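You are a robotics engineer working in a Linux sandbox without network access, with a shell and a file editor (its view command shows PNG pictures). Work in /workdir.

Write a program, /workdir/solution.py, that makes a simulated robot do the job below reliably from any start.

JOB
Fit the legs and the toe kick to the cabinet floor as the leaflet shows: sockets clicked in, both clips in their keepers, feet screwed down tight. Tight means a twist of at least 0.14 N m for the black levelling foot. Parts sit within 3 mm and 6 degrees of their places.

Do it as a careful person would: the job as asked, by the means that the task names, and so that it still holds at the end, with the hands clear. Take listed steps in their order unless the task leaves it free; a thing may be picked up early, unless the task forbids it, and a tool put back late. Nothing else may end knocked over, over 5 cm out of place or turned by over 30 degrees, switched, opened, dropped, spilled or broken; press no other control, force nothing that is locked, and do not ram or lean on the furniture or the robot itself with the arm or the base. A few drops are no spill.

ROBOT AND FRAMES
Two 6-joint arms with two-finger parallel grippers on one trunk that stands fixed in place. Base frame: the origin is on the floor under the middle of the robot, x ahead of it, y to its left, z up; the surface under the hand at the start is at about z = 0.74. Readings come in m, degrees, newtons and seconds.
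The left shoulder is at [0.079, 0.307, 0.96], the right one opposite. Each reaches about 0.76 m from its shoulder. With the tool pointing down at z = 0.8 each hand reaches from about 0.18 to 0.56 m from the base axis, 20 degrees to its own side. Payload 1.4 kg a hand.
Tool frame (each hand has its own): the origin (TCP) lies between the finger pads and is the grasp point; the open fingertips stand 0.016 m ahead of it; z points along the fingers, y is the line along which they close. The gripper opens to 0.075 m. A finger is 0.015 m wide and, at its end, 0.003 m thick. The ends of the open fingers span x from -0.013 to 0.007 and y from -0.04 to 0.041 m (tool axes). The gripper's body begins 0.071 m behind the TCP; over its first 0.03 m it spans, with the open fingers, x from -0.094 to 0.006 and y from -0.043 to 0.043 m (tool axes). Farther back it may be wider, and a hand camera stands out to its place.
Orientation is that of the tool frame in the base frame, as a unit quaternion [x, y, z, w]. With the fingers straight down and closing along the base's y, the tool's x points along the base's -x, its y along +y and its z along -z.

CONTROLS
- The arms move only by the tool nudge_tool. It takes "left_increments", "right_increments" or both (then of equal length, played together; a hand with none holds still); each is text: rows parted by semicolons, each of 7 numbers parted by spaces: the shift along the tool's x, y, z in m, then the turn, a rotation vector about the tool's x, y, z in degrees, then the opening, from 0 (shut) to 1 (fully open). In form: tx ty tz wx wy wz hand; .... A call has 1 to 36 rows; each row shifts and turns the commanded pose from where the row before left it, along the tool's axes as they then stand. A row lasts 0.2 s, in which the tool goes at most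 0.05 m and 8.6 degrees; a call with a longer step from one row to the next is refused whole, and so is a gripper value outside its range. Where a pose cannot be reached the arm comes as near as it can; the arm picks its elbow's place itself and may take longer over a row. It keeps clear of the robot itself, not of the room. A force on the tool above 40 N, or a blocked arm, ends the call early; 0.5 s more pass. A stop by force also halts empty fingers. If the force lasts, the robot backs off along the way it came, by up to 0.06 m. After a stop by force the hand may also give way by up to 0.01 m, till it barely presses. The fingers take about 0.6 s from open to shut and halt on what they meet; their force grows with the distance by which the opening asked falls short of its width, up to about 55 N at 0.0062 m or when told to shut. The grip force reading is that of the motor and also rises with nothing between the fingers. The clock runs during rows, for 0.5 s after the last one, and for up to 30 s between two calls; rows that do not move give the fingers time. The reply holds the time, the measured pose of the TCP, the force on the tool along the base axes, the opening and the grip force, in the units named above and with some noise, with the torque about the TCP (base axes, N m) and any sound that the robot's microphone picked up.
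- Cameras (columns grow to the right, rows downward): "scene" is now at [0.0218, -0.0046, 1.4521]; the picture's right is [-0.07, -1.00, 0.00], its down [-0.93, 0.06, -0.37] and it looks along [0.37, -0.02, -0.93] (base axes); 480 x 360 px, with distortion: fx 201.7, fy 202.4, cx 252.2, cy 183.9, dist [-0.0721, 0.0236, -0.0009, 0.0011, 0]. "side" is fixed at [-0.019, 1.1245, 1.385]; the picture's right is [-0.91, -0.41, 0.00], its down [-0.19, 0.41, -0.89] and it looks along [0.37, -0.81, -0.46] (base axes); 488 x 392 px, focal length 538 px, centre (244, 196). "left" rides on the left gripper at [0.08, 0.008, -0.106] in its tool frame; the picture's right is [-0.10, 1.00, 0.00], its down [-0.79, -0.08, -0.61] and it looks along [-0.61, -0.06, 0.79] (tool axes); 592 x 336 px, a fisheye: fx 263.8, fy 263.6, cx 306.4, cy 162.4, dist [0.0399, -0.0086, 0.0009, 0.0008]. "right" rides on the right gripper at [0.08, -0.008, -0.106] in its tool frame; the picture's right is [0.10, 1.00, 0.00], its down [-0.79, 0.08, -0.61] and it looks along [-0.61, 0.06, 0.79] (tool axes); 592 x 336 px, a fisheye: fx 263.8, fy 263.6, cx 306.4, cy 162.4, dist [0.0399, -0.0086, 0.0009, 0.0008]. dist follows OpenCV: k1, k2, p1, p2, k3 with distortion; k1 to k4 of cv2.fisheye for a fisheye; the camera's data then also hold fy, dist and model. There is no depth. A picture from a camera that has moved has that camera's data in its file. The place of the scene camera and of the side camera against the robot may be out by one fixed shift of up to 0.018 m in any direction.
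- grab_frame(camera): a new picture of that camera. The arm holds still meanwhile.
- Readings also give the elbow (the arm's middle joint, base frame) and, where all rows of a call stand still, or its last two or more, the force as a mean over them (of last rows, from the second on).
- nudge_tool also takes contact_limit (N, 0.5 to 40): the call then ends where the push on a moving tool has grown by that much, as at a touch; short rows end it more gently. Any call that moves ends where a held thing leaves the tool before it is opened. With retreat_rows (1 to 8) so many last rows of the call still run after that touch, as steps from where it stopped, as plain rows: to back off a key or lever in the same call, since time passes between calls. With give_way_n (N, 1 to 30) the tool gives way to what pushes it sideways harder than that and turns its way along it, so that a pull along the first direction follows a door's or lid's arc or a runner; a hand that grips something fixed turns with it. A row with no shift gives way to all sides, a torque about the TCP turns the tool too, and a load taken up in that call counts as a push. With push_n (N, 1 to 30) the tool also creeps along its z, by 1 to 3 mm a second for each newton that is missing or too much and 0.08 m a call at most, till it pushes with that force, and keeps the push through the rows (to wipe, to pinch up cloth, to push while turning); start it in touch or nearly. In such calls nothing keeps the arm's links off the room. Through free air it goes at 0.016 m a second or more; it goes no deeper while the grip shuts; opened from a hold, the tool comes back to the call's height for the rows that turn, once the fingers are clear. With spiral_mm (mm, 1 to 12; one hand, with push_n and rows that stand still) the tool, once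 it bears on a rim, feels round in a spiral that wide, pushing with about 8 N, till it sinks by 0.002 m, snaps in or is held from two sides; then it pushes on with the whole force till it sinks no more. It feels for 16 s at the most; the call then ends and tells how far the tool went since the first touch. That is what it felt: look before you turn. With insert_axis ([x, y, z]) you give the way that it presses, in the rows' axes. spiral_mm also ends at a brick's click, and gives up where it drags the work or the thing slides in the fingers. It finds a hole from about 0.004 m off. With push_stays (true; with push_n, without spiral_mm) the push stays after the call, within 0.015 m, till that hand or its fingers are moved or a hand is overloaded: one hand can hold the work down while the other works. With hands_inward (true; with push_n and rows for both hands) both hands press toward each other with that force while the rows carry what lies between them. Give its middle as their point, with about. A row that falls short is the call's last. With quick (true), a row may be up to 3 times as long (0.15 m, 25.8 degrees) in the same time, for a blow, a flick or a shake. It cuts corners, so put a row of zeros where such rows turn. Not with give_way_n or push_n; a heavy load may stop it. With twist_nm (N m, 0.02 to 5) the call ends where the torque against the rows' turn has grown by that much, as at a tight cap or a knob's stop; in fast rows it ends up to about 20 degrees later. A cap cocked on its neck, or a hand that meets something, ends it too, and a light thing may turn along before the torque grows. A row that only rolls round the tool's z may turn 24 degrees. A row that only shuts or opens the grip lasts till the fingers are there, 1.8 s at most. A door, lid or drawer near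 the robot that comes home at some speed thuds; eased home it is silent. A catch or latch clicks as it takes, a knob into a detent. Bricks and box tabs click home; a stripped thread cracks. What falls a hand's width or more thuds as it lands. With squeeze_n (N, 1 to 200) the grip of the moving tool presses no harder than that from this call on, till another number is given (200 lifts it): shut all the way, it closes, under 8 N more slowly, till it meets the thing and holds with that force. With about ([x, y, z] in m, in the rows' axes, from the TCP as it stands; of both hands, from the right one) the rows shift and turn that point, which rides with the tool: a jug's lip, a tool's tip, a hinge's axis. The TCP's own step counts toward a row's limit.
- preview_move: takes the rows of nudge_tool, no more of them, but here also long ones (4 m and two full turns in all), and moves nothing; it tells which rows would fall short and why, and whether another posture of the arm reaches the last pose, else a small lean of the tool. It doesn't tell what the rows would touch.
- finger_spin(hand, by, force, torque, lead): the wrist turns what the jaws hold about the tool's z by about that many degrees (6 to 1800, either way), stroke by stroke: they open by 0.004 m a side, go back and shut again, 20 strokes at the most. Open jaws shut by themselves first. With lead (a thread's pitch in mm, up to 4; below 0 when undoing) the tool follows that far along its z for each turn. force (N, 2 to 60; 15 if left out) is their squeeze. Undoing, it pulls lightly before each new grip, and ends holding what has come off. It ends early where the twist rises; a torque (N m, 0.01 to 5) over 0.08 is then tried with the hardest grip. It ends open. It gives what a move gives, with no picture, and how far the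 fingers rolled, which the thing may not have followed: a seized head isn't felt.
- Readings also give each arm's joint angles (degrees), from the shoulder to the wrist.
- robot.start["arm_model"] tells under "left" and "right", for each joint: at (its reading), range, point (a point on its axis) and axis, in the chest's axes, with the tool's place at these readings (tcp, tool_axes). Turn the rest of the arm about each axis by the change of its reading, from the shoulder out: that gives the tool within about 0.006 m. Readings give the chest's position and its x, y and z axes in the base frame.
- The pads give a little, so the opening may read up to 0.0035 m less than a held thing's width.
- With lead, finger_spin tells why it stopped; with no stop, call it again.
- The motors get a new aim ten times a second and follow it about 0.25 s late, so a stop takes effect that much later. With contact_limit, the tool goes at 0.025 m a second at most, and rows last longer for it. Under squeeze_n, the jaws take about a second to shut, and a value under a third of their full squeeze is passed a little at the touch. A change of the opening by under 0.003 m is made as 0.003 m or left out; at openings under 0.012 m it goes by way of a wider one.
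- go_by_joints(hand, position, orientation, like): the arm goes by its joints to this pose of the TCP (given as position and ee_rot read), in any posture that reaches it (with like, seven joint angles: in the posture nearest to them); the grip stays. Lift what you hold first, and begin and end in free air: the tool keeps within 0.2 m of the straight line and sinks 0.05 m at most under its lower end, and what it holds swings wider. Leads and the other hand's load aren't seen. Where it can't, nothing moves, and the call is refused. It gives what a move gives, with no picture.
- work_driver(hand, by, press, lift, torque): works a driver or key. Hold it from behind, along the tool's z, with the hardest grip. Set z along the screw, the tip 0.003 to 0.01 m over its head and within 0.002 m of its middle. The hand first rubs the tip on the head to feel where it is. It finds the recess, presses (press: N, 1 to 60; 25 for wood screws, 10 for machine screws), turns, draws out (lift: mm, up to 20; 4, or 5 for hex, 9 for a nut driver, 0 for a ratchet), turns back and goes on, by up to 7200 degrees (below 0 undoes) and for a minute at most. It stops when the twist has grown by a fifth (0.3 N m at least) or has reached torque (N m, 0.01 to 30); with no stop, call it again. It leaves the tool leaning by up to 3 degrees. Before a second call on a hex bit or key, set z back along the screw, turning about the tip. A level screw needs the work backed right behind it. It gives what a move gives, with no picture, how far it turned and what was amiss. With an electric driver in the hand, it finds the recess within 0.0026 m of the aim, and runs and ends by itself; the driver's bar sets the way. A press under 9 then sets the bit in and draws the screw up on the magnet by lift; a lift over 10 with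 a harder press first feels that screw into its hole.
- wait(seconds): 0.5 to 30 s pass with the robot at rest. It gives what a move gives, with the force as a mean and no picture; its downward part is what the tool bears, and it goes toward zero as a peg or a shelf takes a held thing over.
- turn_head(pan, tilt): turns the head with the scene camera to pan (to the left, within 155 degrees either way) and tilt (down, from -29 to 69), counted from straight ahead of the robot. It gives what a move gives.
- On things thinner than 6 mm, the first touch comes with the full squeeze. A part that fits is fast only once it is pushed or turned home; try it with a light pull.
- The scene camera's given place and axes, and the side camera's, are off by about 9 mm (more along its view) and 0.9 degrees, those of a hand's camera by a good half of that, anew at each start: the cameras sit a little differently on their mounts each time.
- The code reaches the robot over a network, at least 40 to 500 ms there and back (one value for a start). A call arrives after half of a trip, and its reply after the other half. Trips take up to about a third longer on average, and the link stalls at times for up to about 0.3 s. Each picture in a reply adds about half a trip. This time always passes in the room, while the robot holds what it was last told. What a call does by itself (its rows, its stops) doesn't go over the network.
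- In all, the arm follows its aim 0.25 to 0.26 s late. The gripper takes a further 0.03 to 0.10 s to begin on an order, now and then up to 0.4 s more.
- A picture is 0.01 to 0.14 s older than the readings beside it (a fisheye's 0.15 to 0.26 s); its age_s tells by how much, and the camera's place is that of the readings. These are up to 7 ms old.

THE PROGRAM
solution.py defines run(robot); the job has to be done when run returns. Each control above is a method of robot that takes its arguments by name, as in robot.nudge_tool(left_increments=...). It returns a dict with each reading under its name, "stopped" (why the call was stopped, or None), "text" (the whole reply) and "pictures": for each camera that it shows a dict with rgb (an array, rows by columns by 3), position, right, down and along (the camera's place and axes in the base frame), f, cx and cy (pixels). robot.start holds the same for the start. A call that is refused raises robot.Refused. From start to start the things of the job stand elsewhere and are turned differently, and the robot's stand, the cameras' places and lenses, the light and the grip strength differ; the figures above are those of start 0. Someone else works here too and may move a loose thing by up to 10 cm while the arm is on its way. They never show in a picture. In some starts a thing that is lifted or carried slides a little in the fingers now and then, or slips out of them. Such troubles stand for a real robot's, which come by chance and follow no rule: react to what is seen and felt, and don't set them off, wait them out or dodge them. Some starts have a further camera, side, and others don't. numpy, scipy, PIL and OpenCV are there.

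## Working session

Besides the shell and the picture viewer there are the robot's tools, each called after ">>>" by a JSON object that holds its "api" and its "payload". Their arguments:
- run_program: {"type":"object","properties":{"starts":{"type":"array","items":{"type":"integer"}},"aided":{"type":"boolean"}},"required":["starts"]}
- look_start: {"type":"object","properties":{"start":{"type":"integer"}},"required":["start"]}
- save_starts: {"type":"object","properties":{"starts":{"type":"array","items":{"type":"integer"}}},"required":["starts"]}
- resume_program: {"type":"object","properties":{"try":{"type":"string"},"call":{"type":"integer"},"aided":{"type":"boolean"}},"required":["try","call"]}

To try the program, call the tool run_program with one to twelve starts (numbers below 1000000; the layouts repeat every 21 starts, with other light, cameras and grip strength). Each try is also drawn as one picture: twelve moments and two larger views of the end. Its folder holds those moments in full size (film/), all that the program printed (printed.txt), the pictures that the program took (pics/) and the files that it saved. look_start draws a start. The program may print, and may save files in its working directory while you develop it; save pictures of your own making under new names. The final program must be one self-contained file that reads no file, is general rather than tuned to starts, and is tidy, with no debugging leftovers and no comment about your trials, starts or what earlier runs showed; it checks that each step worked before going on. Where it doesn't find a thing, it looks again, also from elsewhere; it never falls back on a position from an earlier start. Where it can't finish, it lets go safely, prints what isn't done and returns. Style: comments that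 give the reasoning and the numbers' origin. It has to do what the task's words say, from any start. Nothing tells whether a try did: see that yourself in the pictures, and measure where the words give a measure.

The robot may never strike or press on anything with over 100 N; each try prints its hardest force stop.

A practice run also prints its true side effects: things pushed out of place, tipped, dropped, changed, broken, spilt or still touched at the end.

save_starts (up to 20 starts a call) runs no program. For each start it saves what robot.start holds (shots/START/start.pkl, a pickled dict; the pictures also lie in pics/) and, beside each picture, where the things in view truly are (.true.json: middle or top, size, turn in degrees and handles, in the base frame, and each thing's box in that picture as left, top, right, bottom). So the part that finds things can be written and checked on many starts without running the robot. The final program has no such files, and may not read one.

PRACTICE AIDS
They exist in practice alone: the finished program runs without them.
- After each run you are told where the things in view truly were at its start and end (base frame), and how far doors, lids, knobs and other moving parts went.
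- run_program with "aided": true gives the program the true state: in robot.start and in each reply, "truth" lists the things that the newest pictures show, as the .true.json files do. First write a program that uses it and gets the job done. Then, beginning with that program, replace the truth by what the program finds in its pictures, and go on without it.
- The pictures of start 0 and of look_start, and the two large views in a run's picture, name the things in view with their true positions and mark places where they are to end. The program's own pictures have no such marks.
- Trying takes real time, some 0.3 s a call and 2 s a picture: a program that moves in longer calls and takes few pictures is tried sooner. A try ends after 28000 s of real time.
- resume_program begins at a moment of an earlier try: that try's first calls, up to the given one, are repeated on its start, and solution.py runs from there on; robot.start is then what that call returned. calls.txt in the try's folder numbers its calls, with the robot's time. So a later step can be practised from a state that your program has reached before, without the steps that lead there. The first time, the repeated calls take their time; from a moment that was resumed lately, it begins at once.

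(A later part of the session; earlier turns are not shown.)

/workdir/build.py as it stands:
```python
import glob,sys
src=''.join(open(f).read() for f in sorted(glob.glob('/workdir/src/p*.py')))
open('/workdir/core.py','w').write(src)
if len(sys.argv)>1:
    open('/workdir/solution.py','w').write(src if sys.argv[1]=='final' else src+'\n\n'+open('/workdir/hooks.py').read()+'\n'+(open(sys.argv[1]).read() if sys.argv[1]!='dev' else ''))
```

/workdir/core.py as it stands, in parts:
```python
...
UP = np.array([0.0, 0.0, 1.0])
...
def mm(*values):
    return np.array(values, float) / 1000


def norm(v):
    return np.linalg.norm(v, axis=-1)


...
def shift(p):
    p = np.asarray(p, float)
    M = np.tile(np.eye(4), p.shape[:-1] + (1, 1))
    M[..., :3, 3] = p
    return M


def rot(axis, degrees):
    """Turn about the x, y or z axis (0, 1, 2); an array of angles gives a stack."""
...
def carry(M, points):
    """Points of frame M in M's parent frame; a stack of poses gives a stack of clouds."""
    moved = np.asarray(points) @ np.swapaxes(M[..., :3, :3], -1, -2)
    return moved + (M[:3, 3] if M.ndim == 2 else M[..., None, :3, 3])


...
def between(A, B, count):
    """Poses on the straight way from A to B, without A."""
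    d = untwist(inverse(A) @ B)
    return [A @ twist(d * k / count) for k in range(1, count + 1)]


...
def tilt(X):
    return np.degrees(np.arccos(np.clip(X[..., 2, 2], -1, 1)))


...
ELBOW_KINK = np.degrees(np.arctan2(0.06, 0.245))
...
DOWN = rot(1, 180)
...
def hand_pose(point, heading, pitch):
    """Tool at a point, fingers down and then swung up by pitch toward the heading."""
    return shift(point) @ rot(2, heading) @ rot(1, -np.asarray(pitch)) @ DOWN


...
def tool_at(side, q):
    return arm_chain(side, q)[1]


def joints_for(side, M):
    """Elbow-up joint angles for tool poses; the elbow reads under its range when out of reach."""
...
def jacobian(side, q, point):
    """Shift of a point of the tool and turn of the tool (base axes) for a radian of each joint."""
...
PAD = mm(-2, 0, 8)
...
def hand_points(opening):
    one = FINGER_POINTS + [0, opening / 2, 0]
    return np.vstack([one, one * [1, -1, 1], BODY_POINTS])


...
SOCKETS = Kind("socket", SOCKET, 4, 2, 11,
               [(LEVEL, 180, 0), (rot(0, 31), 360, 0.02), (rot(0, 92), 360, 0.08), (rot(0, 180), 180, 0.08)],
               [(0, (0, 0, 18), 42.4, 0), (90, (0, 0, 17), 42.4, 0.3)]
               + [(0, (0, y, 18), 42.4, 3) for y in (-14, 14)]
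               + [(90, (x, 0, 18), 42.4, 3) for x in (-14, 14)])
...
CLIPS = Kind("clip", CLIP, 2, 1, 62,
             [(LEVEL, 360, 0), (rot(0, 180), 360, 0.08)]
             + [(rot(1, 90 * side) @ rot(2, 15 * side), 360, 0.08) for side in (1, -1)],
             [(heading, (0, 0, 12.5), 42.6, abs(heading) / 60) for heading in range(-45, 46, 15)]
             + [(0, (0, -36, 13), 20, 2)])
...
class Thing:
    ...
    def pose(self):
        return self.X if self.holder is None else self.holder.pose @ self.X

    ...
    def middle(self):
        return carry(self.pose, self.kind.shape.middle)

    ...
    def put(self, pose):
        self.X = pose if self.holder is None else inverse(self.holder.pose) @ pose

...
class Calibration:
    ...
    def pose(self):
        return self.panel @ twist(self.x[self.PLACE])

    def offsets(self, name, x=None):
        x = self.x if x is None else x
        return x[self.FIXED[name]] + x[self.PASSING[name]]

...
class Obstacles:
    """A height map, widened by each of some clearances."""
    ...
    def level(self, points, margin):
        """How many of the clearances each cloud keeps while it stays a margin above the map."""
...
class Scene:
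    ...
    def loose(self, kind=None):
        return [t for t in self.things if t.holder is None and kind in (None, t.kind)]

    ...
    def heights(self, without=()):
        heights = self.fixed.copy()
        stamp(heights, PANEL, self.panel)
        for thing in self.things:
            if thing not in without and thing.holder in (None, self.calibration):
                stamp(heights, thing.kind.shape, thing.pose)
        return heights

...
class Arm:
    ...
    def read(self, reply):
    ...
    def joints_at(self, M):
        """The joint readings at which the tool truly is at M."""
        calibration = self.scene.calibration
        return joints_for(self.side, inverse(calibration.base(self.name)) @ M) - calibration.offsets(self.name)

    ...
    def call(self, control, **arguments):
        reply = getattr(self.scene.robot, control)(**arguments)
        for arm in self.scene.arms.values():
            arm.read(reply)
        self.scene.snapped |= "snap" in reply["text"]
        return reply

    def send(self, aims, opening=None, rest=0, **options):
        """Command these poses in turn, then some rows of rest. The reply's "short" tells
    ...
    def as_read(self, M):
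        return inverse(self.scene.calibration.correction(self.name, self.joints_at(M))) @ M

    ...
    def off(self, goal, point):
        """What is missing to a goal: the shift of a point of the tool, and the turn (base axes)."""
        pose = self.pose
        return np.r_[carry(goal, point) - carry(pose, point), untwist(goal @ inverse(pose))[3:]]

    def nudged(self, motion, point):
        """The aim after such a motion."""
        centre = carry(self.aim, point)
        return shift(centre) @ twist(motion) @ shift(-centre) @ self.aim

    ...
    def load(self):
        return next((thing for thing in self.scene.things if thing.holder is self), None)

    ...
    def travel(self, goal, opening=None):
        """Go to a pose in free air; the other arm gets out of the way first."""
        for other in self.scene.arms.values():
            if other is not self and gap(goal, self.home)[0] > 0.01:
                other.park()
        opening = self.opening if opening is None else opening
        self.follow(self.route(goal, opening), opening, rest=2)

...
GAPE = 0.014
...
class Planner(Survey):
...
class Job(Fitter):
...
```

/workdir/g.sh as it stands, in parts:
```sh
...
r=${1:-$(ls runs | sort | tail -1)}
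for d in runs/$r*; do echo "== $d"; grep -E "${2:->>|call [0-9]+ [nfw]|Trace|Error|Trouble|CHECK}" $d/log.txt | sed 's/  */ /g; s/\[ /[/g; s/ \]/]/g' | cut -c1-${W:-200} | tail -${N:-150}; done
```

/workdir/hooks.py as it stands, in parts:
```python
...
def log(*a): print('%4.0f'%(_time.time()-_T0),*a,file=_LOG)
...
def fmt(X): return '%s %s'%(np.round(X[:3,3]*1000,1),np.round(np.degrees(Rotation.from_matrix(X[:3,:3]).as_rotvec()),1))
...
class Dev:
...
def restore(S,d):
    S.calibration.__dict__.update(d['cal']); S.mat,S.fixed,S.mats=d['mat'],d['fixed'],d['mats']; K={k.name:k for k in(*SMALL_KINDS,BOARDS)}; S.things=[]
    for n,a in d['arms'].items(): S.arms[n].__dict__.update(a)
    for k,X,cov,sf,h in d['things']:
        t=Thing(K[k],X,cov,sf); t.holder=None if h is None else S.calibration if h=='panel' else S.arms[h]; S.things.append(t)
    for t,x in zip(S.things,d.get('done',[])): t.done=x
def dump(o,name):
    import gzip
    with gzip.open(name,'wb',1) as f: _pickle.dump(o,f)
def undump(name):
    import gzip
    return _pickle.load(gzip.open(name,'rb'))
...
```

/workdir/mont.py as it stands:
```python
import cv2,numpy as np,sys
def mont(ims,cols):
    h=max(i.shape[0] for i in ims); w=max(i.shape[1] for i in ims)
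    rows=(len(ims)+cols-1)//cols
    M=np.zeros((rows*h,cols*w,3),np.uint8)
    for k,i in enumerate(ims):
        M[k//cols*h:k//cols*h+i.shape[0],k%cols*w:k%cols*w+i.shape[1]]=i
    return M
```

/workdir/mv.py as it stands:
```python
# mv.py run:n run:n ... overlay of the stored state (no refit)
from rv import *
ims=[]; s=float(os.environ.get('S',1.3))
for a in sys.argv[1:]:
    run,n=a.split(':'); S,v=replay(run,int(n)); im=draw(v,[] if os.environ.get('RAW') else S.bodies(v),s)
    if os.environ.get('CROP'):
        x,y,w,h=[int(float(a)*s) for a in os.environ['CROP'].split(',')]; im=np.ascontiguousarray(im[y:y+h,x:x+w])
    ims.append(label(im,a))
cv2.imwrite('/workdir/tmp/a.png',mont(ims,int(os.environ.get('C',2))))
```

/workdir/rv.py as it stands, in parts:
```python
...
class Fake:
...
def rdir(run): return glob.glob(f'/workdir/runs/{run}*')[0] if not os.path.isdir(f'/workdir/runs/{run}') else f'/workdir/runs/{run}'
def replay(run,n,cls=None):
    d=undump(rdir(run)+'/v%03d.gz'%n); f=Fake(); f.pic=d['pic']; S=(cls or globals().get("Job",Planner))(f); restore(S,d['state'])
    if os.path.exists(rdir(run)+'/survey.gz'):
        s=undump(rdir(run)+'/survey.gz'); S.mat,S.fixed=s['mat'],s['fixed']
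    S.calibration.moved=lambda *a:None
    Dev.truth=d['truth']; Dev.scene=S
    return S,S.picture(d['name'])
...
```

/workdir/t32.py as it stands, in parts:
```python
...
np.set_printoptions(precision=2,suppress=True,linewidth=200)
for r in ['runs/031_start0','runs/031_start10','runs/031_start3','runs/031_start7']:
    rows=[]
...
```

```bash
cd /workdir; cat > t34.py <<'E'
from rv import *
def search(S,thing,pinches,side):
    kind=thing.kind; obs=Obstacles(S.heights([t for t in S.things])); res=[]
    hulls=[ConvexHull(s.points).equations for s in kind.shape.solids]; arm=S.arms[side]
    for (heading,tau,point,width) in pinches:
      for flip in (0,180):
        ring=shift(mm(*point))@rot(2,heading-90)@rot(0,tau)@rot(2,flip)@rot(1,-np.arange(-90,90,2.5))@DOWN@shift(-PAD)
        cloud=carry(ring,hand_points(width/1000+0.004))
        inside=np.any([(cloud@h[:,:3].T+h[:,3]).max(-1).min(-1)<0.0007 for h in hulls],0)
        ring=ring[~inside]
        for A in kind.alike:
            tools=thing.pose@A@ring
            q=arm.joints_at(tools); ok=(np.abs(q[:,3:])<[86,86,116]).all(1)
            if not ok.any(): continue
            lv=obs.level(carry(tools[ok],hand_points(width/1000+GAPE)),0.001)
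            for M,qq,l in zip(tools[ok],q[ok],lv):
                e=qq[2]-ELBOW_KINK; slack=516*(1-np.cos(np.radians(e/2))) if e>0 else 516*np.radians(e)/4
                if l>0: res.append((slack,l,heading,tau,point,round(180-tilt(M)),round(qq[5])))
    res.sort(key=lambda r:-r[0])
    best={}
    for r in res: best.setdefault((r[2] if kind is SOCKETS else 0,r[3]),r)
    for k in sorted(best):
        if best[k][0]>-45: print('   slack %.0f level %d'%best[k][:2],*best[k][2:])
for run,xy,yw in (('031_start0',(0.785,-0.345),161),('031_start5',(0.793,-0.238),17)):
    S=Planner(Fake()); restore(S,undump(rdir(run)+'/survey.gz'))
    S.calibration.x[12:18]=0;S.calibration.x[36:42]=0
    t=max(S.loose(SOCKETS),key=lambda t:t.middle[0]); t.put(shift([*xy,0.751])@rot(2,yw)); print(run,fmt(t.pose),S.calibration.offsets('right'))
    search(S,t,[(h,tau,(x,y,z),42.4*np.cos(np.radians(tau))+abs(tau)*0.22) for h in (90,) for tau in(-40,-30,-20,-10,0,10,20,30,40) for z in (14,18) for x,y in ([(-16,0),(16,0)] if h==90 else [(0,16),(0,-16)])],'right')
c=S.loose(CLIPS)[0]; c.put(shift([0.793,0.371,0.74])@rot(2,98)); S.fixed[:]=0.74;print('clip')
search(S,c,[(a,tau,(19*np.cos(np.radians(a)),19*np.sin(np.radians(a)),z),5+abs(tau)*0.15) for a in range(0,360,15) for tau in(0,10,20,30,40) for z in (14,17)],'left')
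E
python3 t34.py
```

```text
031_start0 [ 785. -345.  751.] [  0.   0. 161.] [ 0.1  0.5 -0.1 -4.5  0.2  1. ]
   slack -10 level 5 90 0 (-16, 0, 18) 52 -13
031_start5 [ 793. -238.  751.] [ 0.  0. 17.] [-0.2  0.2  0.1 -3.4  1.7  2.3]
   slack -17 level 5 90 0 (-16, 0, 18) 52 7
clip
```

```bash
cd /workdir; sed -i 's/hand_points(width\/1000+0.004)/hand_points(width\/1000+0.012)/' t34.py; python3 t34.py
```

```text
031_start0 [ 785. -345.  751.] [  0.   0. 161.] [ 0.1  0.5 -0.1 -4.5  0.2  1. ]
   slack -0 level 5 90 -20 (16, 0, 18) 53 -25
   slack -1 level 5 90 -10 (16, 0, 18) 53 -19
   slack -10 level 5 90 0 (-16, 0, 18) 52 -13
   slack -1 level 5 90 10 (-16, 0, 18) 53 -19
   slack -0 level 5 90 20 (-16, 0, 18) 53 -25
031_start5 [ 793. -238.  751.] [ 0.  0. 17.] [-0.2  0.2  0.1 -3.4  1.7  2.3]
   slack -11 level 5 90 -20 (-16, 0, 18) 53 19
   slack -10 level 5 90 -10 (-16, 0, 18) 53 13
   slack -17 level 5 90 0 (-16, 0, 18) 52 7
   slack -10 level 5 90 10 (16, 0, 18) 53 13
   slack -11 level 5 90 20 (16, 0, 18) 53 19
clip
```

```bash
cd /workdir; for p in 1:14 4:25 5:19; do s=${p%:*}; n=${p#*:}; echo "== $s"; awk "/picture $((n-1)) /,/TROUBLE/" runs/031_start$s/log.txt | sed 's/  */ /g' | cut -c1-200 | head -30; done; S=2.2 CROP=170,0,260,220 C=3 python3 mv.py 031_start1:14 031_start4:25 031_start5:19
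```

```text
== 1
 121 picture 13 right call 31
 121 learn panel_in q0.72 s0.71 n239 [ 0.8 -0.8 -2. ] [-0.3 0.1 0. ] off [-0.6 -0.1 0.2 -0.3 2.7 -3.1] panel err [-1. 0.1 -0.2] -0.2
 122 see True q0.60 s0.60 n68 c0.81 [ 1.3 -1.1 -0.7] [-0.2 -0.2 -1.2] clip [ 1 1 -1] y-1 t0/0 d0.29
 122 see True q0.69 s0.69 n93 c0.83 [-0.9 -1.6 -0. ] [-0.2 0.1 0. ] socket [-2 0 0] y1 t31/31 d0.34
 128 add leg [1 1 0] y-2 t1/0 d0.24
 131 add socket [0 1 1] y0 t31/31 d0.23
 132 plan socket [ 534 -304 756] right c3.3 g12 w0.0 lean8 room21 roll-81 -> lean22 room21 roll-19 [535 -69 758] final 0.2s
 136 picture 14 right call 33
 136 see True q0.70 s0.69 n86 c0.83 [ 3.6 -0.2 0. ] [ 0.1 0.1 -3.1] leg [ 1 3 -2] y0 t0/0 d0.28
 141 add socket [ 1 3 -1] y0 t31/31 d0.19
 142 plan socket [ 537 -301 755] right c2.4 g12 w0.0 lean8 room21 roll-82 -> lean22 room21 roll-19 [535 -69 758] final 0.2s
 143 settle True 2 [-0.4 -0.1 1.2] [ 0.1 -0.1 0.2]
 144 settle False 1 [-0.5 -0.1 -1.4] [-0.4 0.4 0.3]
 146 settle False 4 [ 1.9 -0.4 2.8] [ 0.1 -0.3 0. ]
 147 !! TROUBLE the fingers closed to 0.069 m on the socket call 42 pic 14 work step fit_socket bring grasp
== 4
 952 picture 24 right call 100
 952 learn panel_in q0.78 s0.77 n163 [0.4 0.6 0.4] [ 0.1 -0. -0. ] off [-0.2 0.9 0.1 0. 1.1 -0.4] panel err [-3.9 -0. -0. ] -0.0
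 952 see True q0.68 s0.68 n171 c0.83 [ 1.3 -1.9 3.4] [-0.2 0.1 0.1] socket [-4 -1 -2] y-0 t0/0 d0.20
 952 >> measure 24 True q0.68 [-0.1 0.8 -1. ] [-0.3 -0.3 -0.4] TRUE [-0.8 0.6 0.5] y0 t0
 952 == result socket True [-0.1 0.8 -1. ] [-0.3 -0.3 -0.4] TRUE [-0.8 0.6 0.5] y0 t0
 952 CHECKPOINT 100
 952 == STEP socket [425. 53.] call 100 t351 cpu80
 952 plan socket [ 508 -562 756] right c3.4 g11 w0.0 lean15 room12 roll-76 -> lean15 room18 roll-45 [425 53 758] final 0.0s
 955 picture 25 right call 102
 956 add socket [-4 -3 0] y-1 t1/0 d0.21
 956 plan socket [ 506 -567 756] right c2.7 g11 w0.0 lean16 room11 roll-77 -> lean15 room18 roll-45 [425 53 758] final 0.0s
 959 settle False 3 [ 4.2 -2. 4.8] [-0.3 -0.9 0.2]
 960 settle False 1 [ 0.7 0.6 -0.4] [0.2 0. 0.2]
 963 settle False 4 [ 3.2 -1.8 4.5] [-0.3 -0.7 0.2]
 964 !! TROUBLE the fingers closed to 0.059 m on the socket call 112 pic 25 work step fit_socket bring grasp
== 5
 324 picture 18 left call 78
 325 learn panel_in q0.86 s0.86 n190 [-0.5 0.4 0. ] [ 0. -0. 0.2] off [-0.3 0.4 0.6 1.7 1.1 -0.2] panel err [ 0.3 -0.4 -0.5] -0.6
 332 see True q0.75 s0.74 n241 c0.84 [-1. -0.1 1.1] [-0.3 -0. -0.2] socket [ 1 -1 -1] y-1 t0/0 d0.18
 332 >> measure 18 True q0.75 [ 0.3 -0. 0.4] [-0. -0. 0.1] TRUE [ 0.3 -0.1 0.5] y0 t0
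 332 == result socket True [ 0.3 -0. 0.4] [-0. -0. 0.1] TRUE [ 0.3 -0.1 0.5] y0 t0
 332 CHECKPOINT 78
 332 == STEP socket [592. -94.] call 78 t193 cpu38
 470 plan socket [ 689 -144 755] right c9.2 g15 w0.0 lean45 room8 roll16 -> lean45 room27 roll-21 [592 -94 758] final 137.6s
 478 picture 19 right call 82
 478 learn panel_in q0.70 s0.65 n107 [0.8 6.3 1.3] [ 1.2 -0.1 0. ] off [-0.1 0.8 0.4 -3.3 1.9 1.9] panel err [ 0.4 -0.4 -0.6] -0.6
 479 add socket [ 3 5 -6] y0 t2/0 d0.17
 480 add socket [-21 7 -1] y-7 t3/0 d0.21
 481 plan socket [ 692 -140 750] right c10.2 g16 w0.0 lean52 room14 roll14 -> lean53 room30 roll-19 [592 -94 757] final 0.4s
 484 settle True 2 [-0. -1.5 0.1] [-0.2 0.5 -0.3]
 485 settle False 1 [ 1.4 -1.2 -1.7] [-0.3 -0.2 -0.1]
 486 settle True 2 [-1.1 -0.4 -0.5] [-0.2 -0.2 0. ]
 487 !! TROUBLE the fingers closed to 0.069 m on the socket call 89 pic 19 work step fit_socket bring grasp
```

View /workdir/tmp/a.png

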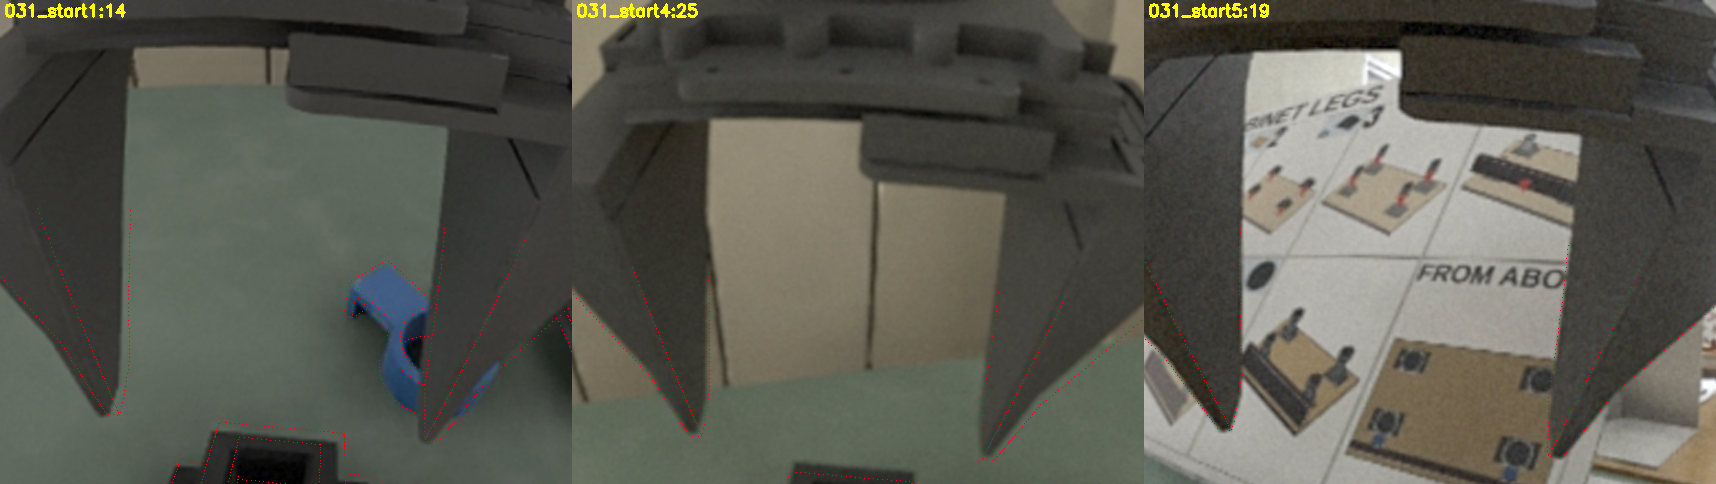

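```bash
cd /workdir; cat runs/031_start*/log.txt | grep -E "^ *[0-9]+   settle" | sed 's/[][]/ /g' | awk '{n[$3" "$4]++; e=sqrt($5*$5+$6*$6); if($3=="False" && $4>=3){ if(e>2.5||$7>3||$7<-3) big++; tot++}} END{for(k in n) print k,n[k]; print big,tot}' | sort; cat > e7.py <<'E'
@guarded
def run(robot):
    d=undump('/workdir/runs/031_start4/v025.gz'); S=Job(robot); restore(S,d['state']); s=undump('/workdir/runs/031_start4/survey.gz'); S.mat,S.fixed=s['mat'],s['fixed']; Dev.scene=S
    A=S.arms['right']; A.read(robot.start); top=A.pose
    np.set_printoptions(precision=2)
    rng=np.random.default_rng(0)
    def show(tag,goal): log(tag,'off',A.off(goal,PAD)[:3]*1000,'jerr',A.joints_at(goal)-A.joints,'aim-q',joints_for(A.side,A.aim)-A.joints,'F',A.force)
    for trial in range(6):
        base=top if trial<3 else hand_pose((0.5,-0.3,0.86),0,15)
        if trial==3: A.travel(base)
        goal=shift(mm(*rng.normal(size=2)*4,-10 if trial%2==0 else 15))@base
        show('start',goal)
        for k in range(6):
            A.send([A.nudged(A.off(goal,PAD),PAD)],rest=1); show('  it',goal)
        A.call('wait',seconds=1); show('  wait',goal)
        A.send([],rest=2); show('  rest',goal)
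E
python3 build.py e7.py
```

```text
42 145
False 1 107
False 2 20
False 3 40
False 4 18
False 5 87
True 0 14
True 1 201
True 2 119
True 3 37
True 4 25
```

>>> {"api": "resume_program", "payload": {"try": "031_start4", "call": 101}}

```text
start 4: the program ran to its end; ended at 419 s after 49 calls; force stops 0; side effects: none; picture: runs/036_start4/film.png
truly, at the start (base frame, m): cabinet floor panel middle [0.47, -0.078, 0.749], turned -92.0 degrees; grey cabinet leg middle [0.342, 0.158, 0.779], turned 172.0 degrees; grey cabinet leg middle [0.415, 0.426, 0.779], turned -68.0 degrees; grey cabinet leg middle [0.285, -0.37, 0.779], turned -99.0 degrees; grey cabinet leg middle [0.736, -0.221, 0.779], turned -172.0 degrees; blue toe kick clip middle [0.622, 0.169, 0.75], turned -58.0 degrees; blue toe kick clip middle [0.506, -0.489, 0.75], turned -89.0 degrees; brown toe kick board middle [0.264, 0.043, 0.782], turned 81.0 degrees; black leg socket middle [0.384, -0.51, 0.756], turned -84.0 degrees; black levelling foot middle [0.388, 0.363, 0.755], turned -83.0 degrees; black leg socket middle [0.51, -0.564, 0.756], turned 163.0 degrees; black levelling foot middle [0.471, 0.208, 0.755], turned -146.0 degrees; black leg socket middle [0.274, -0.21, 0.756], turned 54.0 degrees; black levelling foot middle [0.58, 0.429, 0.755], turned 70.0 degrees; black leg socket middle [0.6, -0.388, 0.756], turned -165.0 degrees; black levelling foot middle [0.379, 0.216, 0.755], turned 177.0 degrees
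truly, at the end (base frame, m): cabinet floor panel middle [0.469, -0.078, 0.749], turned -92.0 degrees; grey cabinet leg middle [0.342, 0.158, 0.779], turned 172.0 degrees; grey cabinet leg middle [0.415, 0.426, 0.779], turned -68.0 degrees; grey cabinet leg middle [0.285, -0.37, 0.779], turned -99.0 degrees; grey cabinet leg middle [0.736, -0.221, 0.779], turned -172.0 degrees; blue toe kick clip middle [0.622, 0.169, 0.75], turned -58.0 degrees; blue toe kick clip middle [0.506, -0.489, 0.75], turned -89.0 degrees; brown toe kick board middle [0.264, 0.043, 0.782], turned 81.0 degrees; black leg socket middle [0.545, -0.21, 0.764], turned -92.0 degrees; black levelling foot middle [0.388, 0.363, 0.755], turned -83.0 degrees; black leg socket middle [0.51, -0.564, 0.756], turned 163.0 degrees; black levelling foot middle [0.471, 0.208, 0.755], turned -146.0 degrees; black leg socket middle [0.553, 0.05, 0.764], turned 88.0 degrees; black levelling foot middle [0.58, 0.429, 0.755], turned 70.0 degrees; black leg socket middle [0.6, -0.388, 0.756], turned -165.0 degrees; black levelling foot middle [0.379, 0.216, 0.755], turned 177.0 degrees
```

```bash
cd /workdir; sed 's/  */ /g' runs/036_start4/log.txt | cut -c1-200
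```

```text
 174 start off [ 0.5 -0.53 -10. ] jerr [ 0.01 -0. 2.2 -2.3 0.02 0.08] aim-q [-0.11 0.49 -0.62 0.51 -0.35 -0.59] F [-5.7 2.9 -0.1]
 174 it off [ 2.32 -0.82 -0.47] jerr [ 0.01 -0.4 1. -1.3 0.02 0.08] aim-q [-0.13 0.41 -0.17 -0.46 -0.35 -0.57] F [1. 1. 1.3]
 175 it off [ 1.04 -0.45 2.41] jerr [-0.09 -0.4 0.2 -0.2 0.22 0.18] aim-q [-0.16 0.01 -0.05 -0.61 -0.21 -0.44] F [ 2.9 -2.6 -0.5]
 175 it off [0.2 0.66 3.01] jerr [ 0.01 -0.1 -0.5 0.5 0.22 0.18] aim-q [-0.17 -0.04 -0.6 -0.15 0.15 -0.21] F [ 5.5 -2.6 -0.1]
 175 it off [-0.76 1.28 0.11] jerr [ 0.01 0.2 -0.4 0.5 0.12 0.08] aim-q [-0.17 -0.02 -0.63 0.14 0.28 -0.06] F [ 6.1 -2.3 -0.9]
 176 it off [-3.05 1.75 -4. ] jerr [-0.09 0.5 -0.2 0.6 0.12 0.08] aim-q [-0.23 0.34 -0.6 0.66 0.41 0.02] F [-3.3 1.4 -0.6]
 176 it off [ 0.26 0.47 -1.8 ] jerr [ 0.01 0.2 0. -0.2 0.02 0.08] aim-q [-0.16 0.74 -0.9 0.73 0.41 0.16] F [-5.6 3.6 -0.1]
 176 wait off [ 0.26 0.47 -1.8 ] jerr [ 0.01 0.2 0. -0.2 0.02 0.08] aim-q [-0.16 0.74 -0.9 0.73 0.41 0.16] F [-4.8 1.9 -0.4]
 176 rest off [ 0.26 0.47 -1.8 ] jerr [ 0.01 0.2 0. -0.2 0.02 0.08] aim-q [-0.16 0.74 -0.9 0.73 0.41 0.16] F [-4.9 2. -0.2]
 176 start off [ 2.32 1.41 23.2 ] jerr [ 0.22 1.78 -8.79 7.07 0. -0.12] aim-q [-0.16 0.74 -0.9 0.73 0.41 0.16] F [-4.9 2. -0.2]
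 177 it off [-2.25 2.27 0.31] jerr [ 0.22 -1.82 3.51 -1.43 -0.3 -0.12] aim-q [ 0.05 -0.88 2.21 -0.48 0.26 0.19] F [-4.2 3.3 -0.1]
 177 it off [ 5.97 -3.2 5.72] jerr [ 0.12 0.18 -1.59 -0.13 -0.3 -0.12] aim-q [ 0.14 -0.34 -0.09 -0.24 -0.01 0.07] F [ 6.3 -3.7 -0.1]
 178 it off [ 0.42 -1.27 0.72] jerr [-0.08 -0.22 0.31 -0.33 -0.2 -0.02] aim-q [ 0.02 -0.73 0.56 -0.84 -0.14 0.04] F [ 4.1 -2.6 -1.4]
 178 it off [-2.6 0.19 -2.19] jerr [-0.08 -0.02 0.61 0.07 -0.2 -0.02] aim-q [-0.03 -0.82 1.29 -0.9 -0.27 -0.02] F [ 5.3 -2.2 0.6]
 178 it off [ 0.31 -0.53 -0.29] jerr [-0.08 0.38 -0.59 0.27 0.1 -0.02] aim-q [-0.07 -0.38 0.48 -0.52 -0.2 -0.11] F [-0.6 -0.3 -1.3]
 179 it off [ 0.5 -0.83 0.01] jerr [-0.08 0.38 -0.69 0.27 0.1 -0.02] aim-q [-0.15 -0.19 0.07 -0.46 -0.08 -0.11] F [ 4.1 -3.4 -0.8]
 179 wait off [ 0.51 -0.92 0.01] jerr [-0.08 0.38 -0.79 0.27 0.1 -0.02] aim-q [-0.15 -0.19 -0.03 -0.46 -0.08 -0.11] F [ 4.1 -1.6 0.1]
 179 rest off [ 0.51 -0.92 0.01] jerr [-0.08 0.38 -0.79 0.27 0.1 -0.02] aim-q [-0.15 -0.19 -0.03 -0.46 -0.08 -0.11] F [ 3.4 -1.6 -0.3]
 179 start off [ -4.2 0.11 -24.99] jerr [-0.24 -2.79 11.1 -8.49 0.11 0.14] aim-q [-0.15 -0.19 -0.03 -0.46 -0.08 -0.11] F [ 3.4 -1.6 -0.3]
 180 it off [ 0.14 -0.59 1.49] jerr [-0.04 -0.29 0.2 -0.19 0.11 0.04] aim-q [-0.21 -0.52 0.29 -0.63 0.05 -0.11] F [ 3.6 -1.3 -1.2]
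 180 it off [ 0.11 1.02 -0.4 ] jerr [ 0.06 0.21 -0.4 0.41 0.11 0.04] aim-q [-0.21 -0.27 -0.16 -0.17 0.23 0.02] F [ 6.5 -3.7 -0.8]
 180 it off [-0.3 1.02 -0.41] jerr [ 0.06 0.31 -0.5 0.51 0.11 0.04] aim-q [-0.13 -0.11 -0.29 0. 0.28 0.17] F [-0.4 1.1 -0.7]
 181 it off [-2.18 1.35 -1.92] jerr [ 0.06 0.21 -0. 0.41 -0.09 0.04] aim-q [-0.08 -0.1 0.09 0.11 0.18 0.33] F [-2. 0.3 -1.6]
 181 it off [-2.16 1.05 -2.9 ] jerr [-0.04 0.01 0.6 -0.09 0.01 0.04] aim-q [-0.14 -0.09 0.67 0.09 0.2 0.3 ] F [-5.9 3.2 -0.2]
 181 it off [ 1.98 -1.83 1.39] jerr [-0.04 -0.09 -0.2 -0.39 0.01 0.04] aim-q [-0.15 -0.18 0.51 -0.34 0.18 0.34] F [0.5 0.3 0.5]
 182 wait off [ 2.08 -1.83 1.49] jerr [-0.04 -0.09 -0.2 -0.39 0.01 0.04] aim-q [-0.15 -0.18 0.51 -0.34 0.18 0.34] F [-0.3 0.3 0.2]
 182 rest off [ 2.07 -1.84 1.5 ] jerr [-0.04 -0.09 -0.2 -0.39 0.01 0.04] aim-q [-0.15 -0.18 0.51 -0.34 0.18 0.34] F [0. 0.1 0. ]
 184 start off [ 7.94 4.37 17.84] jerr [ 0.49 -0.11 -3.95 3.08 0.2 0.06] aim-q [ 0.02 -0.48 0.17 -0.67 0.32 0.52] F [ 4.5 -0.6 -0.3]
 184 it off [-3.63 -1.44 -0.52] jerr [-0.21 0.49 -0.75 1.58 0. 0.06] aim-q [-0.2 0.1 -0.65 0.96 0.29 0.56] F [3.7 0. 0. ]
 184 it off [-0.23 -0.04 -2.28] jerr [-0.01 0.29 -0.05 -0.02 0. -0.04] aim-q [-0.19 0.36 -0.73 0.96 0.34 0.47] F [-4. -0.1 -0.7]
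 185 it off [ 0.14 0.76 -1.05] jerr [ 0.09 -0.11 0.45 -0.52 0. -0.04] aim-q [-0.1 0.36 -0.4 0.56 0.35 0.43] F [-4. -0.3 0.4]
 185 it off [-0.45 -0.25 -0.25] jerr [-0.01 -0.31 0.65 -0.52 0. -0.04] aim-q [-0.11 0.02 0.3 -0.02 0.34 0.41] F [-4.7 -0.1 0.2]
 185 it off [ 3.45 -0.33 2.68] jerr [-0.01 -0.21 -0.25 -0.52 0. -0.04] aim-q [-0.14 -0.21 0.02 -0.53 0.35 0.4 ] F [3.4 0.8 0. ]
 186 it off [ 1.04 -0.78 0.53] jerr [-0.01 0.19 -0.35 0.08 -0.2 -0.04] aim-q [-0.19 -0.05 -0.2 -0.48 0.16 0.42] F [ 4.4 -0.5 0. ]
 186 wait off [ 0.63 -0.38 0.53] jerr [-0.01 0.19 -0.35 0.18 -0.2 -0.04] aim-q [-0.19 -0.05 -0.2 -0.38 0.16 0.42] F [ 2.7 -0.1 0.1]
 187 rest off [ 0.53 -0.38 0.43] jerr [-0.01 0.19 -0.35 0.18 -0.2 -0.04] aim-q [-0.19 -0.05 -0.2 -0.38 0.16 0.42] F [ 2.2 -0.6 -0.1]
 187 start off [ -7.5 -9.23 -24.57] jerr [-1.13 -0.13 6.06 -5.91 0.08 1.05] aim-q [-0.19 -0.05 -0.2 -0.38 0.16 0.42] F [ 2.2 -0.6 -0.1]
 187 it off [ 1.36 0.18 -0.14] jerr [-0.03 0.07 -0.14 -0.21 -0.02 0.15] aim-q [-0.2 -0.14 -0.17 -0.64 0.14 0.57] F [ 5. 0.6 -0.6]
 187 it off [-1.5 -0.42 -1.27] jerr [-0.03 -0.03 0.26 -0.01 -0.02 0.05] aim-q [-0.16 -0.12 0.1 -0.63 0.16 0.63] F [-2.2 0.3 -0.9]
 188 it off [-1. 0.27 -0.57] jerr [ 0.07 0.07 0.06 0.09 -0.02 0.05] aim-q [-0.11 -0.03 0.19 -0.56 0.18 0.75] F [ 2.8 0.8 -1.1]
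 188 it off [-1.71 -0.14 -0.47] jerr [-0.03 -0.03 0.16 0.19 -0.02 -0.25] aim-q [-0.17 -0.08 0.31 -0.29 0.17 0.48] F [-0.5 0.6 -0.2]
 189 it off [-0.28 0.18 0.24] jerr [-0.03 -0.03 -0.04 0.19 0.08 -0.25] aim-q [-0.2 -0.08 0.19 0.01 0.23 0.23] F [-2.5 -0.9 -0.4]
 189 it off [-0.38 0.18 0.14] jerr [-0.03 -0.03 -0.04 0.19 0.08 -0.25] aim-q [-0.23 -0.03 0.03 0.26 0.3 -0.02] F [-2.6 0.8 -0.2]
 189 wait off [-0.48 0.18 0.14] jerr [-0.03 -0.03 -0.04 0.19 0.08 -0.25] aim-q [-0.23 -0.03 0.03 0.26 0.3 -0.02] F [-2.3 0.9 0.1]
 190 rest off [-0.58 0.18 0.04] jerr [-0.03 -0.03 -0.04 0.19 0.08 -0.25] aim-q [-0.23 -0.03 0.03 0.26 0.3 -0.02] F [-2.2 -0.4 -0.4]
 190 start off [-0.26 5.41 25.04] jerr [ 0.63 -1.51 -3.49 5.12 -0.08 -0.89] aim-q [-0.23 -0.03 0.03 0.26 0.3 -0.02] F [-2.2 -0.4 -0.4]
 190 it off [0.55 0.75 2.58] jerr [ 0.13 -0.21 -0.19 0.22 -0.18 -0.69] aim-q [-0.08 -0.17 -0.21 0.48 0.1 -0.73] F [ 0.7 0.1 -1.1]
 191 it off [ 1.22 -1.14 -1.23] jerr [-0.07 0.19 0.11 -0.38 -0.08 0.11] aim-q [-0.16 0.02 -0.16 0.13 -0.02 -0.64] F [ 4. -0.7 -0.7]
 191 it off [ 1.85 -0.02 -0.61] jerr [ 0.03 0.09 -0.09 -0.38 -0.08 0.21] aim-q [-0.17 0.16 -0.45 -0.12 -0.1 -0.35] F [1.4 0.1 0. ]
 191 it off [ 0.52 -0.12 -1.42] jerr [ 0.03 0.09 0.11 -0.38 -0.08 0.11] aim-q [-0.11 0.28 -0.26 -0.58 -0.19 -0.3 ] F [2.4 0.4 1.1]
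 192 it off [ 0.1 0.28 -1.14] jerr [ 0.13 0.09 0.11 -0.18 -0.08 0.11] aim-q [ 0.02 0.37 -0.06 -0.77 -0.3 -0.24] F [-1.4 0. 0.6]
 192 it off [-0.71 -0. 0.48] jerr [-0.07 0.09 -0.19 0.42 0.02 0.11] aim-q [-0.09 0.46 -0.24 -0.37 -0.3 -0.02] F [1.4 0. 0.9]
 193 wait off [-0.71 0.01 0.58] jerr [-0.07 0.09 -0.29 0.42 0.02 0.11] aim-q [-0.09 0.46 -0.34 -0.37 -0.3 -0.02] F [ 0.7 -0.4 1. ]
 193 rest off [-0.61 0.02 0.68] jerr [-0.07 -0.01 -0.29 0.42 0.02 0.11] aim-q [-0.09 0.36 -0.34 -0.37 -0.3 -0.02] F [-0.4 -0.3 0.7]
```

```bash
cd /workdir; cat > e7.py <<'E'
@guarded
def run(robot):
    d=undump('/workdir/runs/031_start4/v025.gz'); S=Job(robot); restore(S,d['state']); s=undump('/workdir/runs/031_start4/survey.gz'); S.mat,S.fixed=s['mat'],s['fixed']; Dev.scene=S
    A=S.arms['right']; A.read(robot.start)
    rng=np.random.default_rng(0); P=mm(0,0,30); out=[]
    def step(kind,goal):
        off=A.off(goal,P)
        if kind=='A': A.send([A.nudged(off,P)],rest=1)
        if kind=='B':
            J=jacobian(A.side,A.joints,P); W=np.diag([1000]*3+[57.3*0.8]*3); lam=57.3*1.5
            dq=np.linalg.solve(J.T@W@W@J+lam**2*np.eye(6),J.T@W@W@off)
            A.send([A.nudged(J@dq,P)],rest=1)
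        if kind=='R':
            aim=A.nudged(off,P); A.send([shift(0.007*UP)@aim]*2+[shift(0.0035*UP)@aim,aim],rest=1)
        if kind=='Q':
            aim=A.nudged(off,P); q=joints_for(A.side,shift(0.007*UP)@aim)+[0.5,0,0,0,-1.4,1.5]; up=tool_at(A.side,q)
            A.send([up]*2+between(up,aim,2),rest=1)
        if kind=='D':
            aim=A.nudged(off,P); q=joints_for(A.side,aim); e=np.array([0.3,0.5,-0.8,1.0,-0.8,1.2])
            A.send([tool_at(A.side,q+a*e) for a in (1,1,-0.85,-0.85,0.7,0.7,-0.55,-0.55,0.4,0.4,0)],rest=1)
    for pi,base in enumerate([hand_pose((0.5,-0.3,0.88),0,15),hand_pose((0.36,-0.2,0.9),60,0),hand_pose((0.57,-0.15,0.9),20,30)]):
        A.travel(base)
        for trial in range(4):
            goal=shift(mm(*rng.normal(size=2)*3,-12))@base
            for kind in 'ABRQD':
                A.send([shift(mm(*rng.normal(size=2)*8,15))@A.as_read(base),A.as_read(base)],rest=1); row=[]
                for k in range(4):
                    step(kind,goal); row.append(A.off(goal,P))
                out.append((pi,kind,np.array(row)))
    dump(out,'out.gz')
E
python3 build.py e7.py
```

```text
(no output)
```

>>> {"api": "resume_program", "payload": {"try": "031_start4", "call": 101}}

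```text
start 4: the program ran to its end; ended at 864 s after 303 calls; force stops 0; side effects: none; picture: runs/037_start4/film.png
truly, at the start (base frame, m): cabinet floor panel middle [0.47, -0.078, 0.749], turned -92.0 degrees; grey cabinet leg middle [0.342, 0.158, 0.779], turned 172.0 degrees; grey cabinet leg middle [0.415, 0.426, 0.779], turned -68.0 degrees; grey cabinet leg middle [0.285, -0.37, 0.779], turned -99.0 degrees; grey cabinet leg middle [0.736, -0.221, 0.779], turned -172.0 degrees; blue toe kick clip middle [0.622, 0.169, 0.75], turned -58.0 degrees; blue toe kick clip middle [0.506, -0.489, 0.75], turned -89.0 degrees; brown toe kick board middle [0.264, 0.043, 0.782], turned 81.0 degrees; black leg socket middle [0.384, -0.51, 0.756], turned -84.0 degrees; black levelling foot middle [0.388, 0.363, 0.755], turned -83.0 degrees; black leg socket middle [0.51, -0.564, 0.756], turned 163.0 degrees; black levelling foot middle [0.471, 0.208, 0.755], turned -146.0 degrees; black leg socket middle [0.274, -0.21, 0.756], turned 54.0 degrees; black levelling foot middle [0.58, 0.429, 0.755], turned 70.0 degrees; black leg socket middle [0.6, -0.388, 0.756], turned -165.0 degrees; black levelling foot middle [0.379, 0.216, 0.755], turned 177.0 degrees
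truly, at the end (base frame, m): cabinet floor panel middle [0.469, -0.078, 0.749], turned -92.0 degrees; grey cabinet leg middle [0.342, 0.158, 0.779], turned 172.0 degrees; grey cabinet leg middle [0.415, 0.426, 0.779], turned -68.0 degrees; grey cabinet leg middle [0.285, -0.37, 0.779], turned -99.0 degrees; grey cabinet leg middle [0.736, -0.221, 0.779], turned -172.0 degrees; blue toe kick clip middle [0.622, 0.169, 0.75], turned -58.0 degrees; blue toe kick clip middle [0.506, -0.489, 0.75], turned -89.0 degrees; brown toe kick board middle [0.264, 0.043, 0.782], turned 81.0 degrees; black leg socket middle [0.545, -0.21, 0.764], turned -92.0 degrees; black levelling foot middle [0.388, 0.363, 0.755], turned -83.0 degrees; black leg socket middle [0.51, -0.564, 0.756], turned 163.0 degrees; black levelling foot middle [0.471, 0.208, 0.755], turned -146.0 degrees; black leg socket middle [0.553, 0.05, 0.764], turned 88.0 degrees; black levelling foot middle [0.58, 0.429, 0.755], turned 70.0 degrees; black leg socket middle [0.6, -0.388, 0.756], turned -165.0 degrees; black levelling foot middle [0.379, 0.216, 0.755], turned 177.0 degrees
```

```bash
cd /workdir; cat > t35.py <<'E'
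import gzip,pickle,sys,glob,numpy as np
np.set_printoptions(precision=2,suppress=True,linewidth=200)
r=sorted(glob.glob('runs/*/out.gz'))[-1]; print(r); out=pickle.load(gzip.open(r))
for kind in dict.fromkeys(o[1] for o in out):
    R=np.array([o[2] for o in out if o[1]==kind]); xy=np.linalg.norm(R[...,:2],axis=-1)*1000; z=np.abs(R[...,2])*1000; a=np.degrees(np.linalg.norm(R[...,3:],axis=-1))
    print(kind,'xy mean',xy.mean(0),'max',xy.max(0),'z',z.mean(0),'max',z.max(0),'ang',a.mean(0),'ok',np.maximum.accumulate((xy<0.8)&(z<1.5)&(a<1),1).mean(0))
E
python3 t35.py; tail -3 $(ls -d runs/* | tail -1)/log.txt
```

```text
runs/037_start4/out.gz
A xy mean [1.91 1.04 1.4  1.22] max [5.58 2.03 4.25 3.68] z [2.13 0.93 0.94 0.8 ] max [6.71 2.01 3.38 2.37] ang [0.55 0.33 0.35 0.33] ok [0.08 0.25 0.5  0.67]
B xy mean [1.73 1.12 0.83 0.8 ] max [3.75 2.09 2.27 2.02] z [1.67 0.77 0.95 0.8 ] max [5.24 2.13 2.6  2.03] ang [1.23 1.31 1.17 1.14] ok [0.   0.17 0.42 0.42]
R xy mean [1.8  1.01 0.94 0.92] max [3.54 1.72 1.64 1.81] z [2.03 0.74 1.04 1.64] max [3.82 2.78 2.05 3.92] ang [0.5  0.19 0.22 0.25] ok [0.17 0.5  0.67 0.83]
Q xy mean [2.31 0.93 0.72 1.11] max [4.31 2.07 2.45 2.29] z [1.28 1.53 0.67 1.61] max [2.96 4.25 3.28 3.71] ang [0.93 0.25 0.21 0.34] ok [0.08 0.42 0.92 0.92]
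D xy mean [1.95 1.71 1.24 1.25] max [3.89 4.47 3.88 3.77] z [1.53 1.45 0.75 1.08] max [4.31 2.88 2.14 3.93] ang [0.57 0.37 0.25 0.25] ok [0.08 0.42 0.58 0.67]
```

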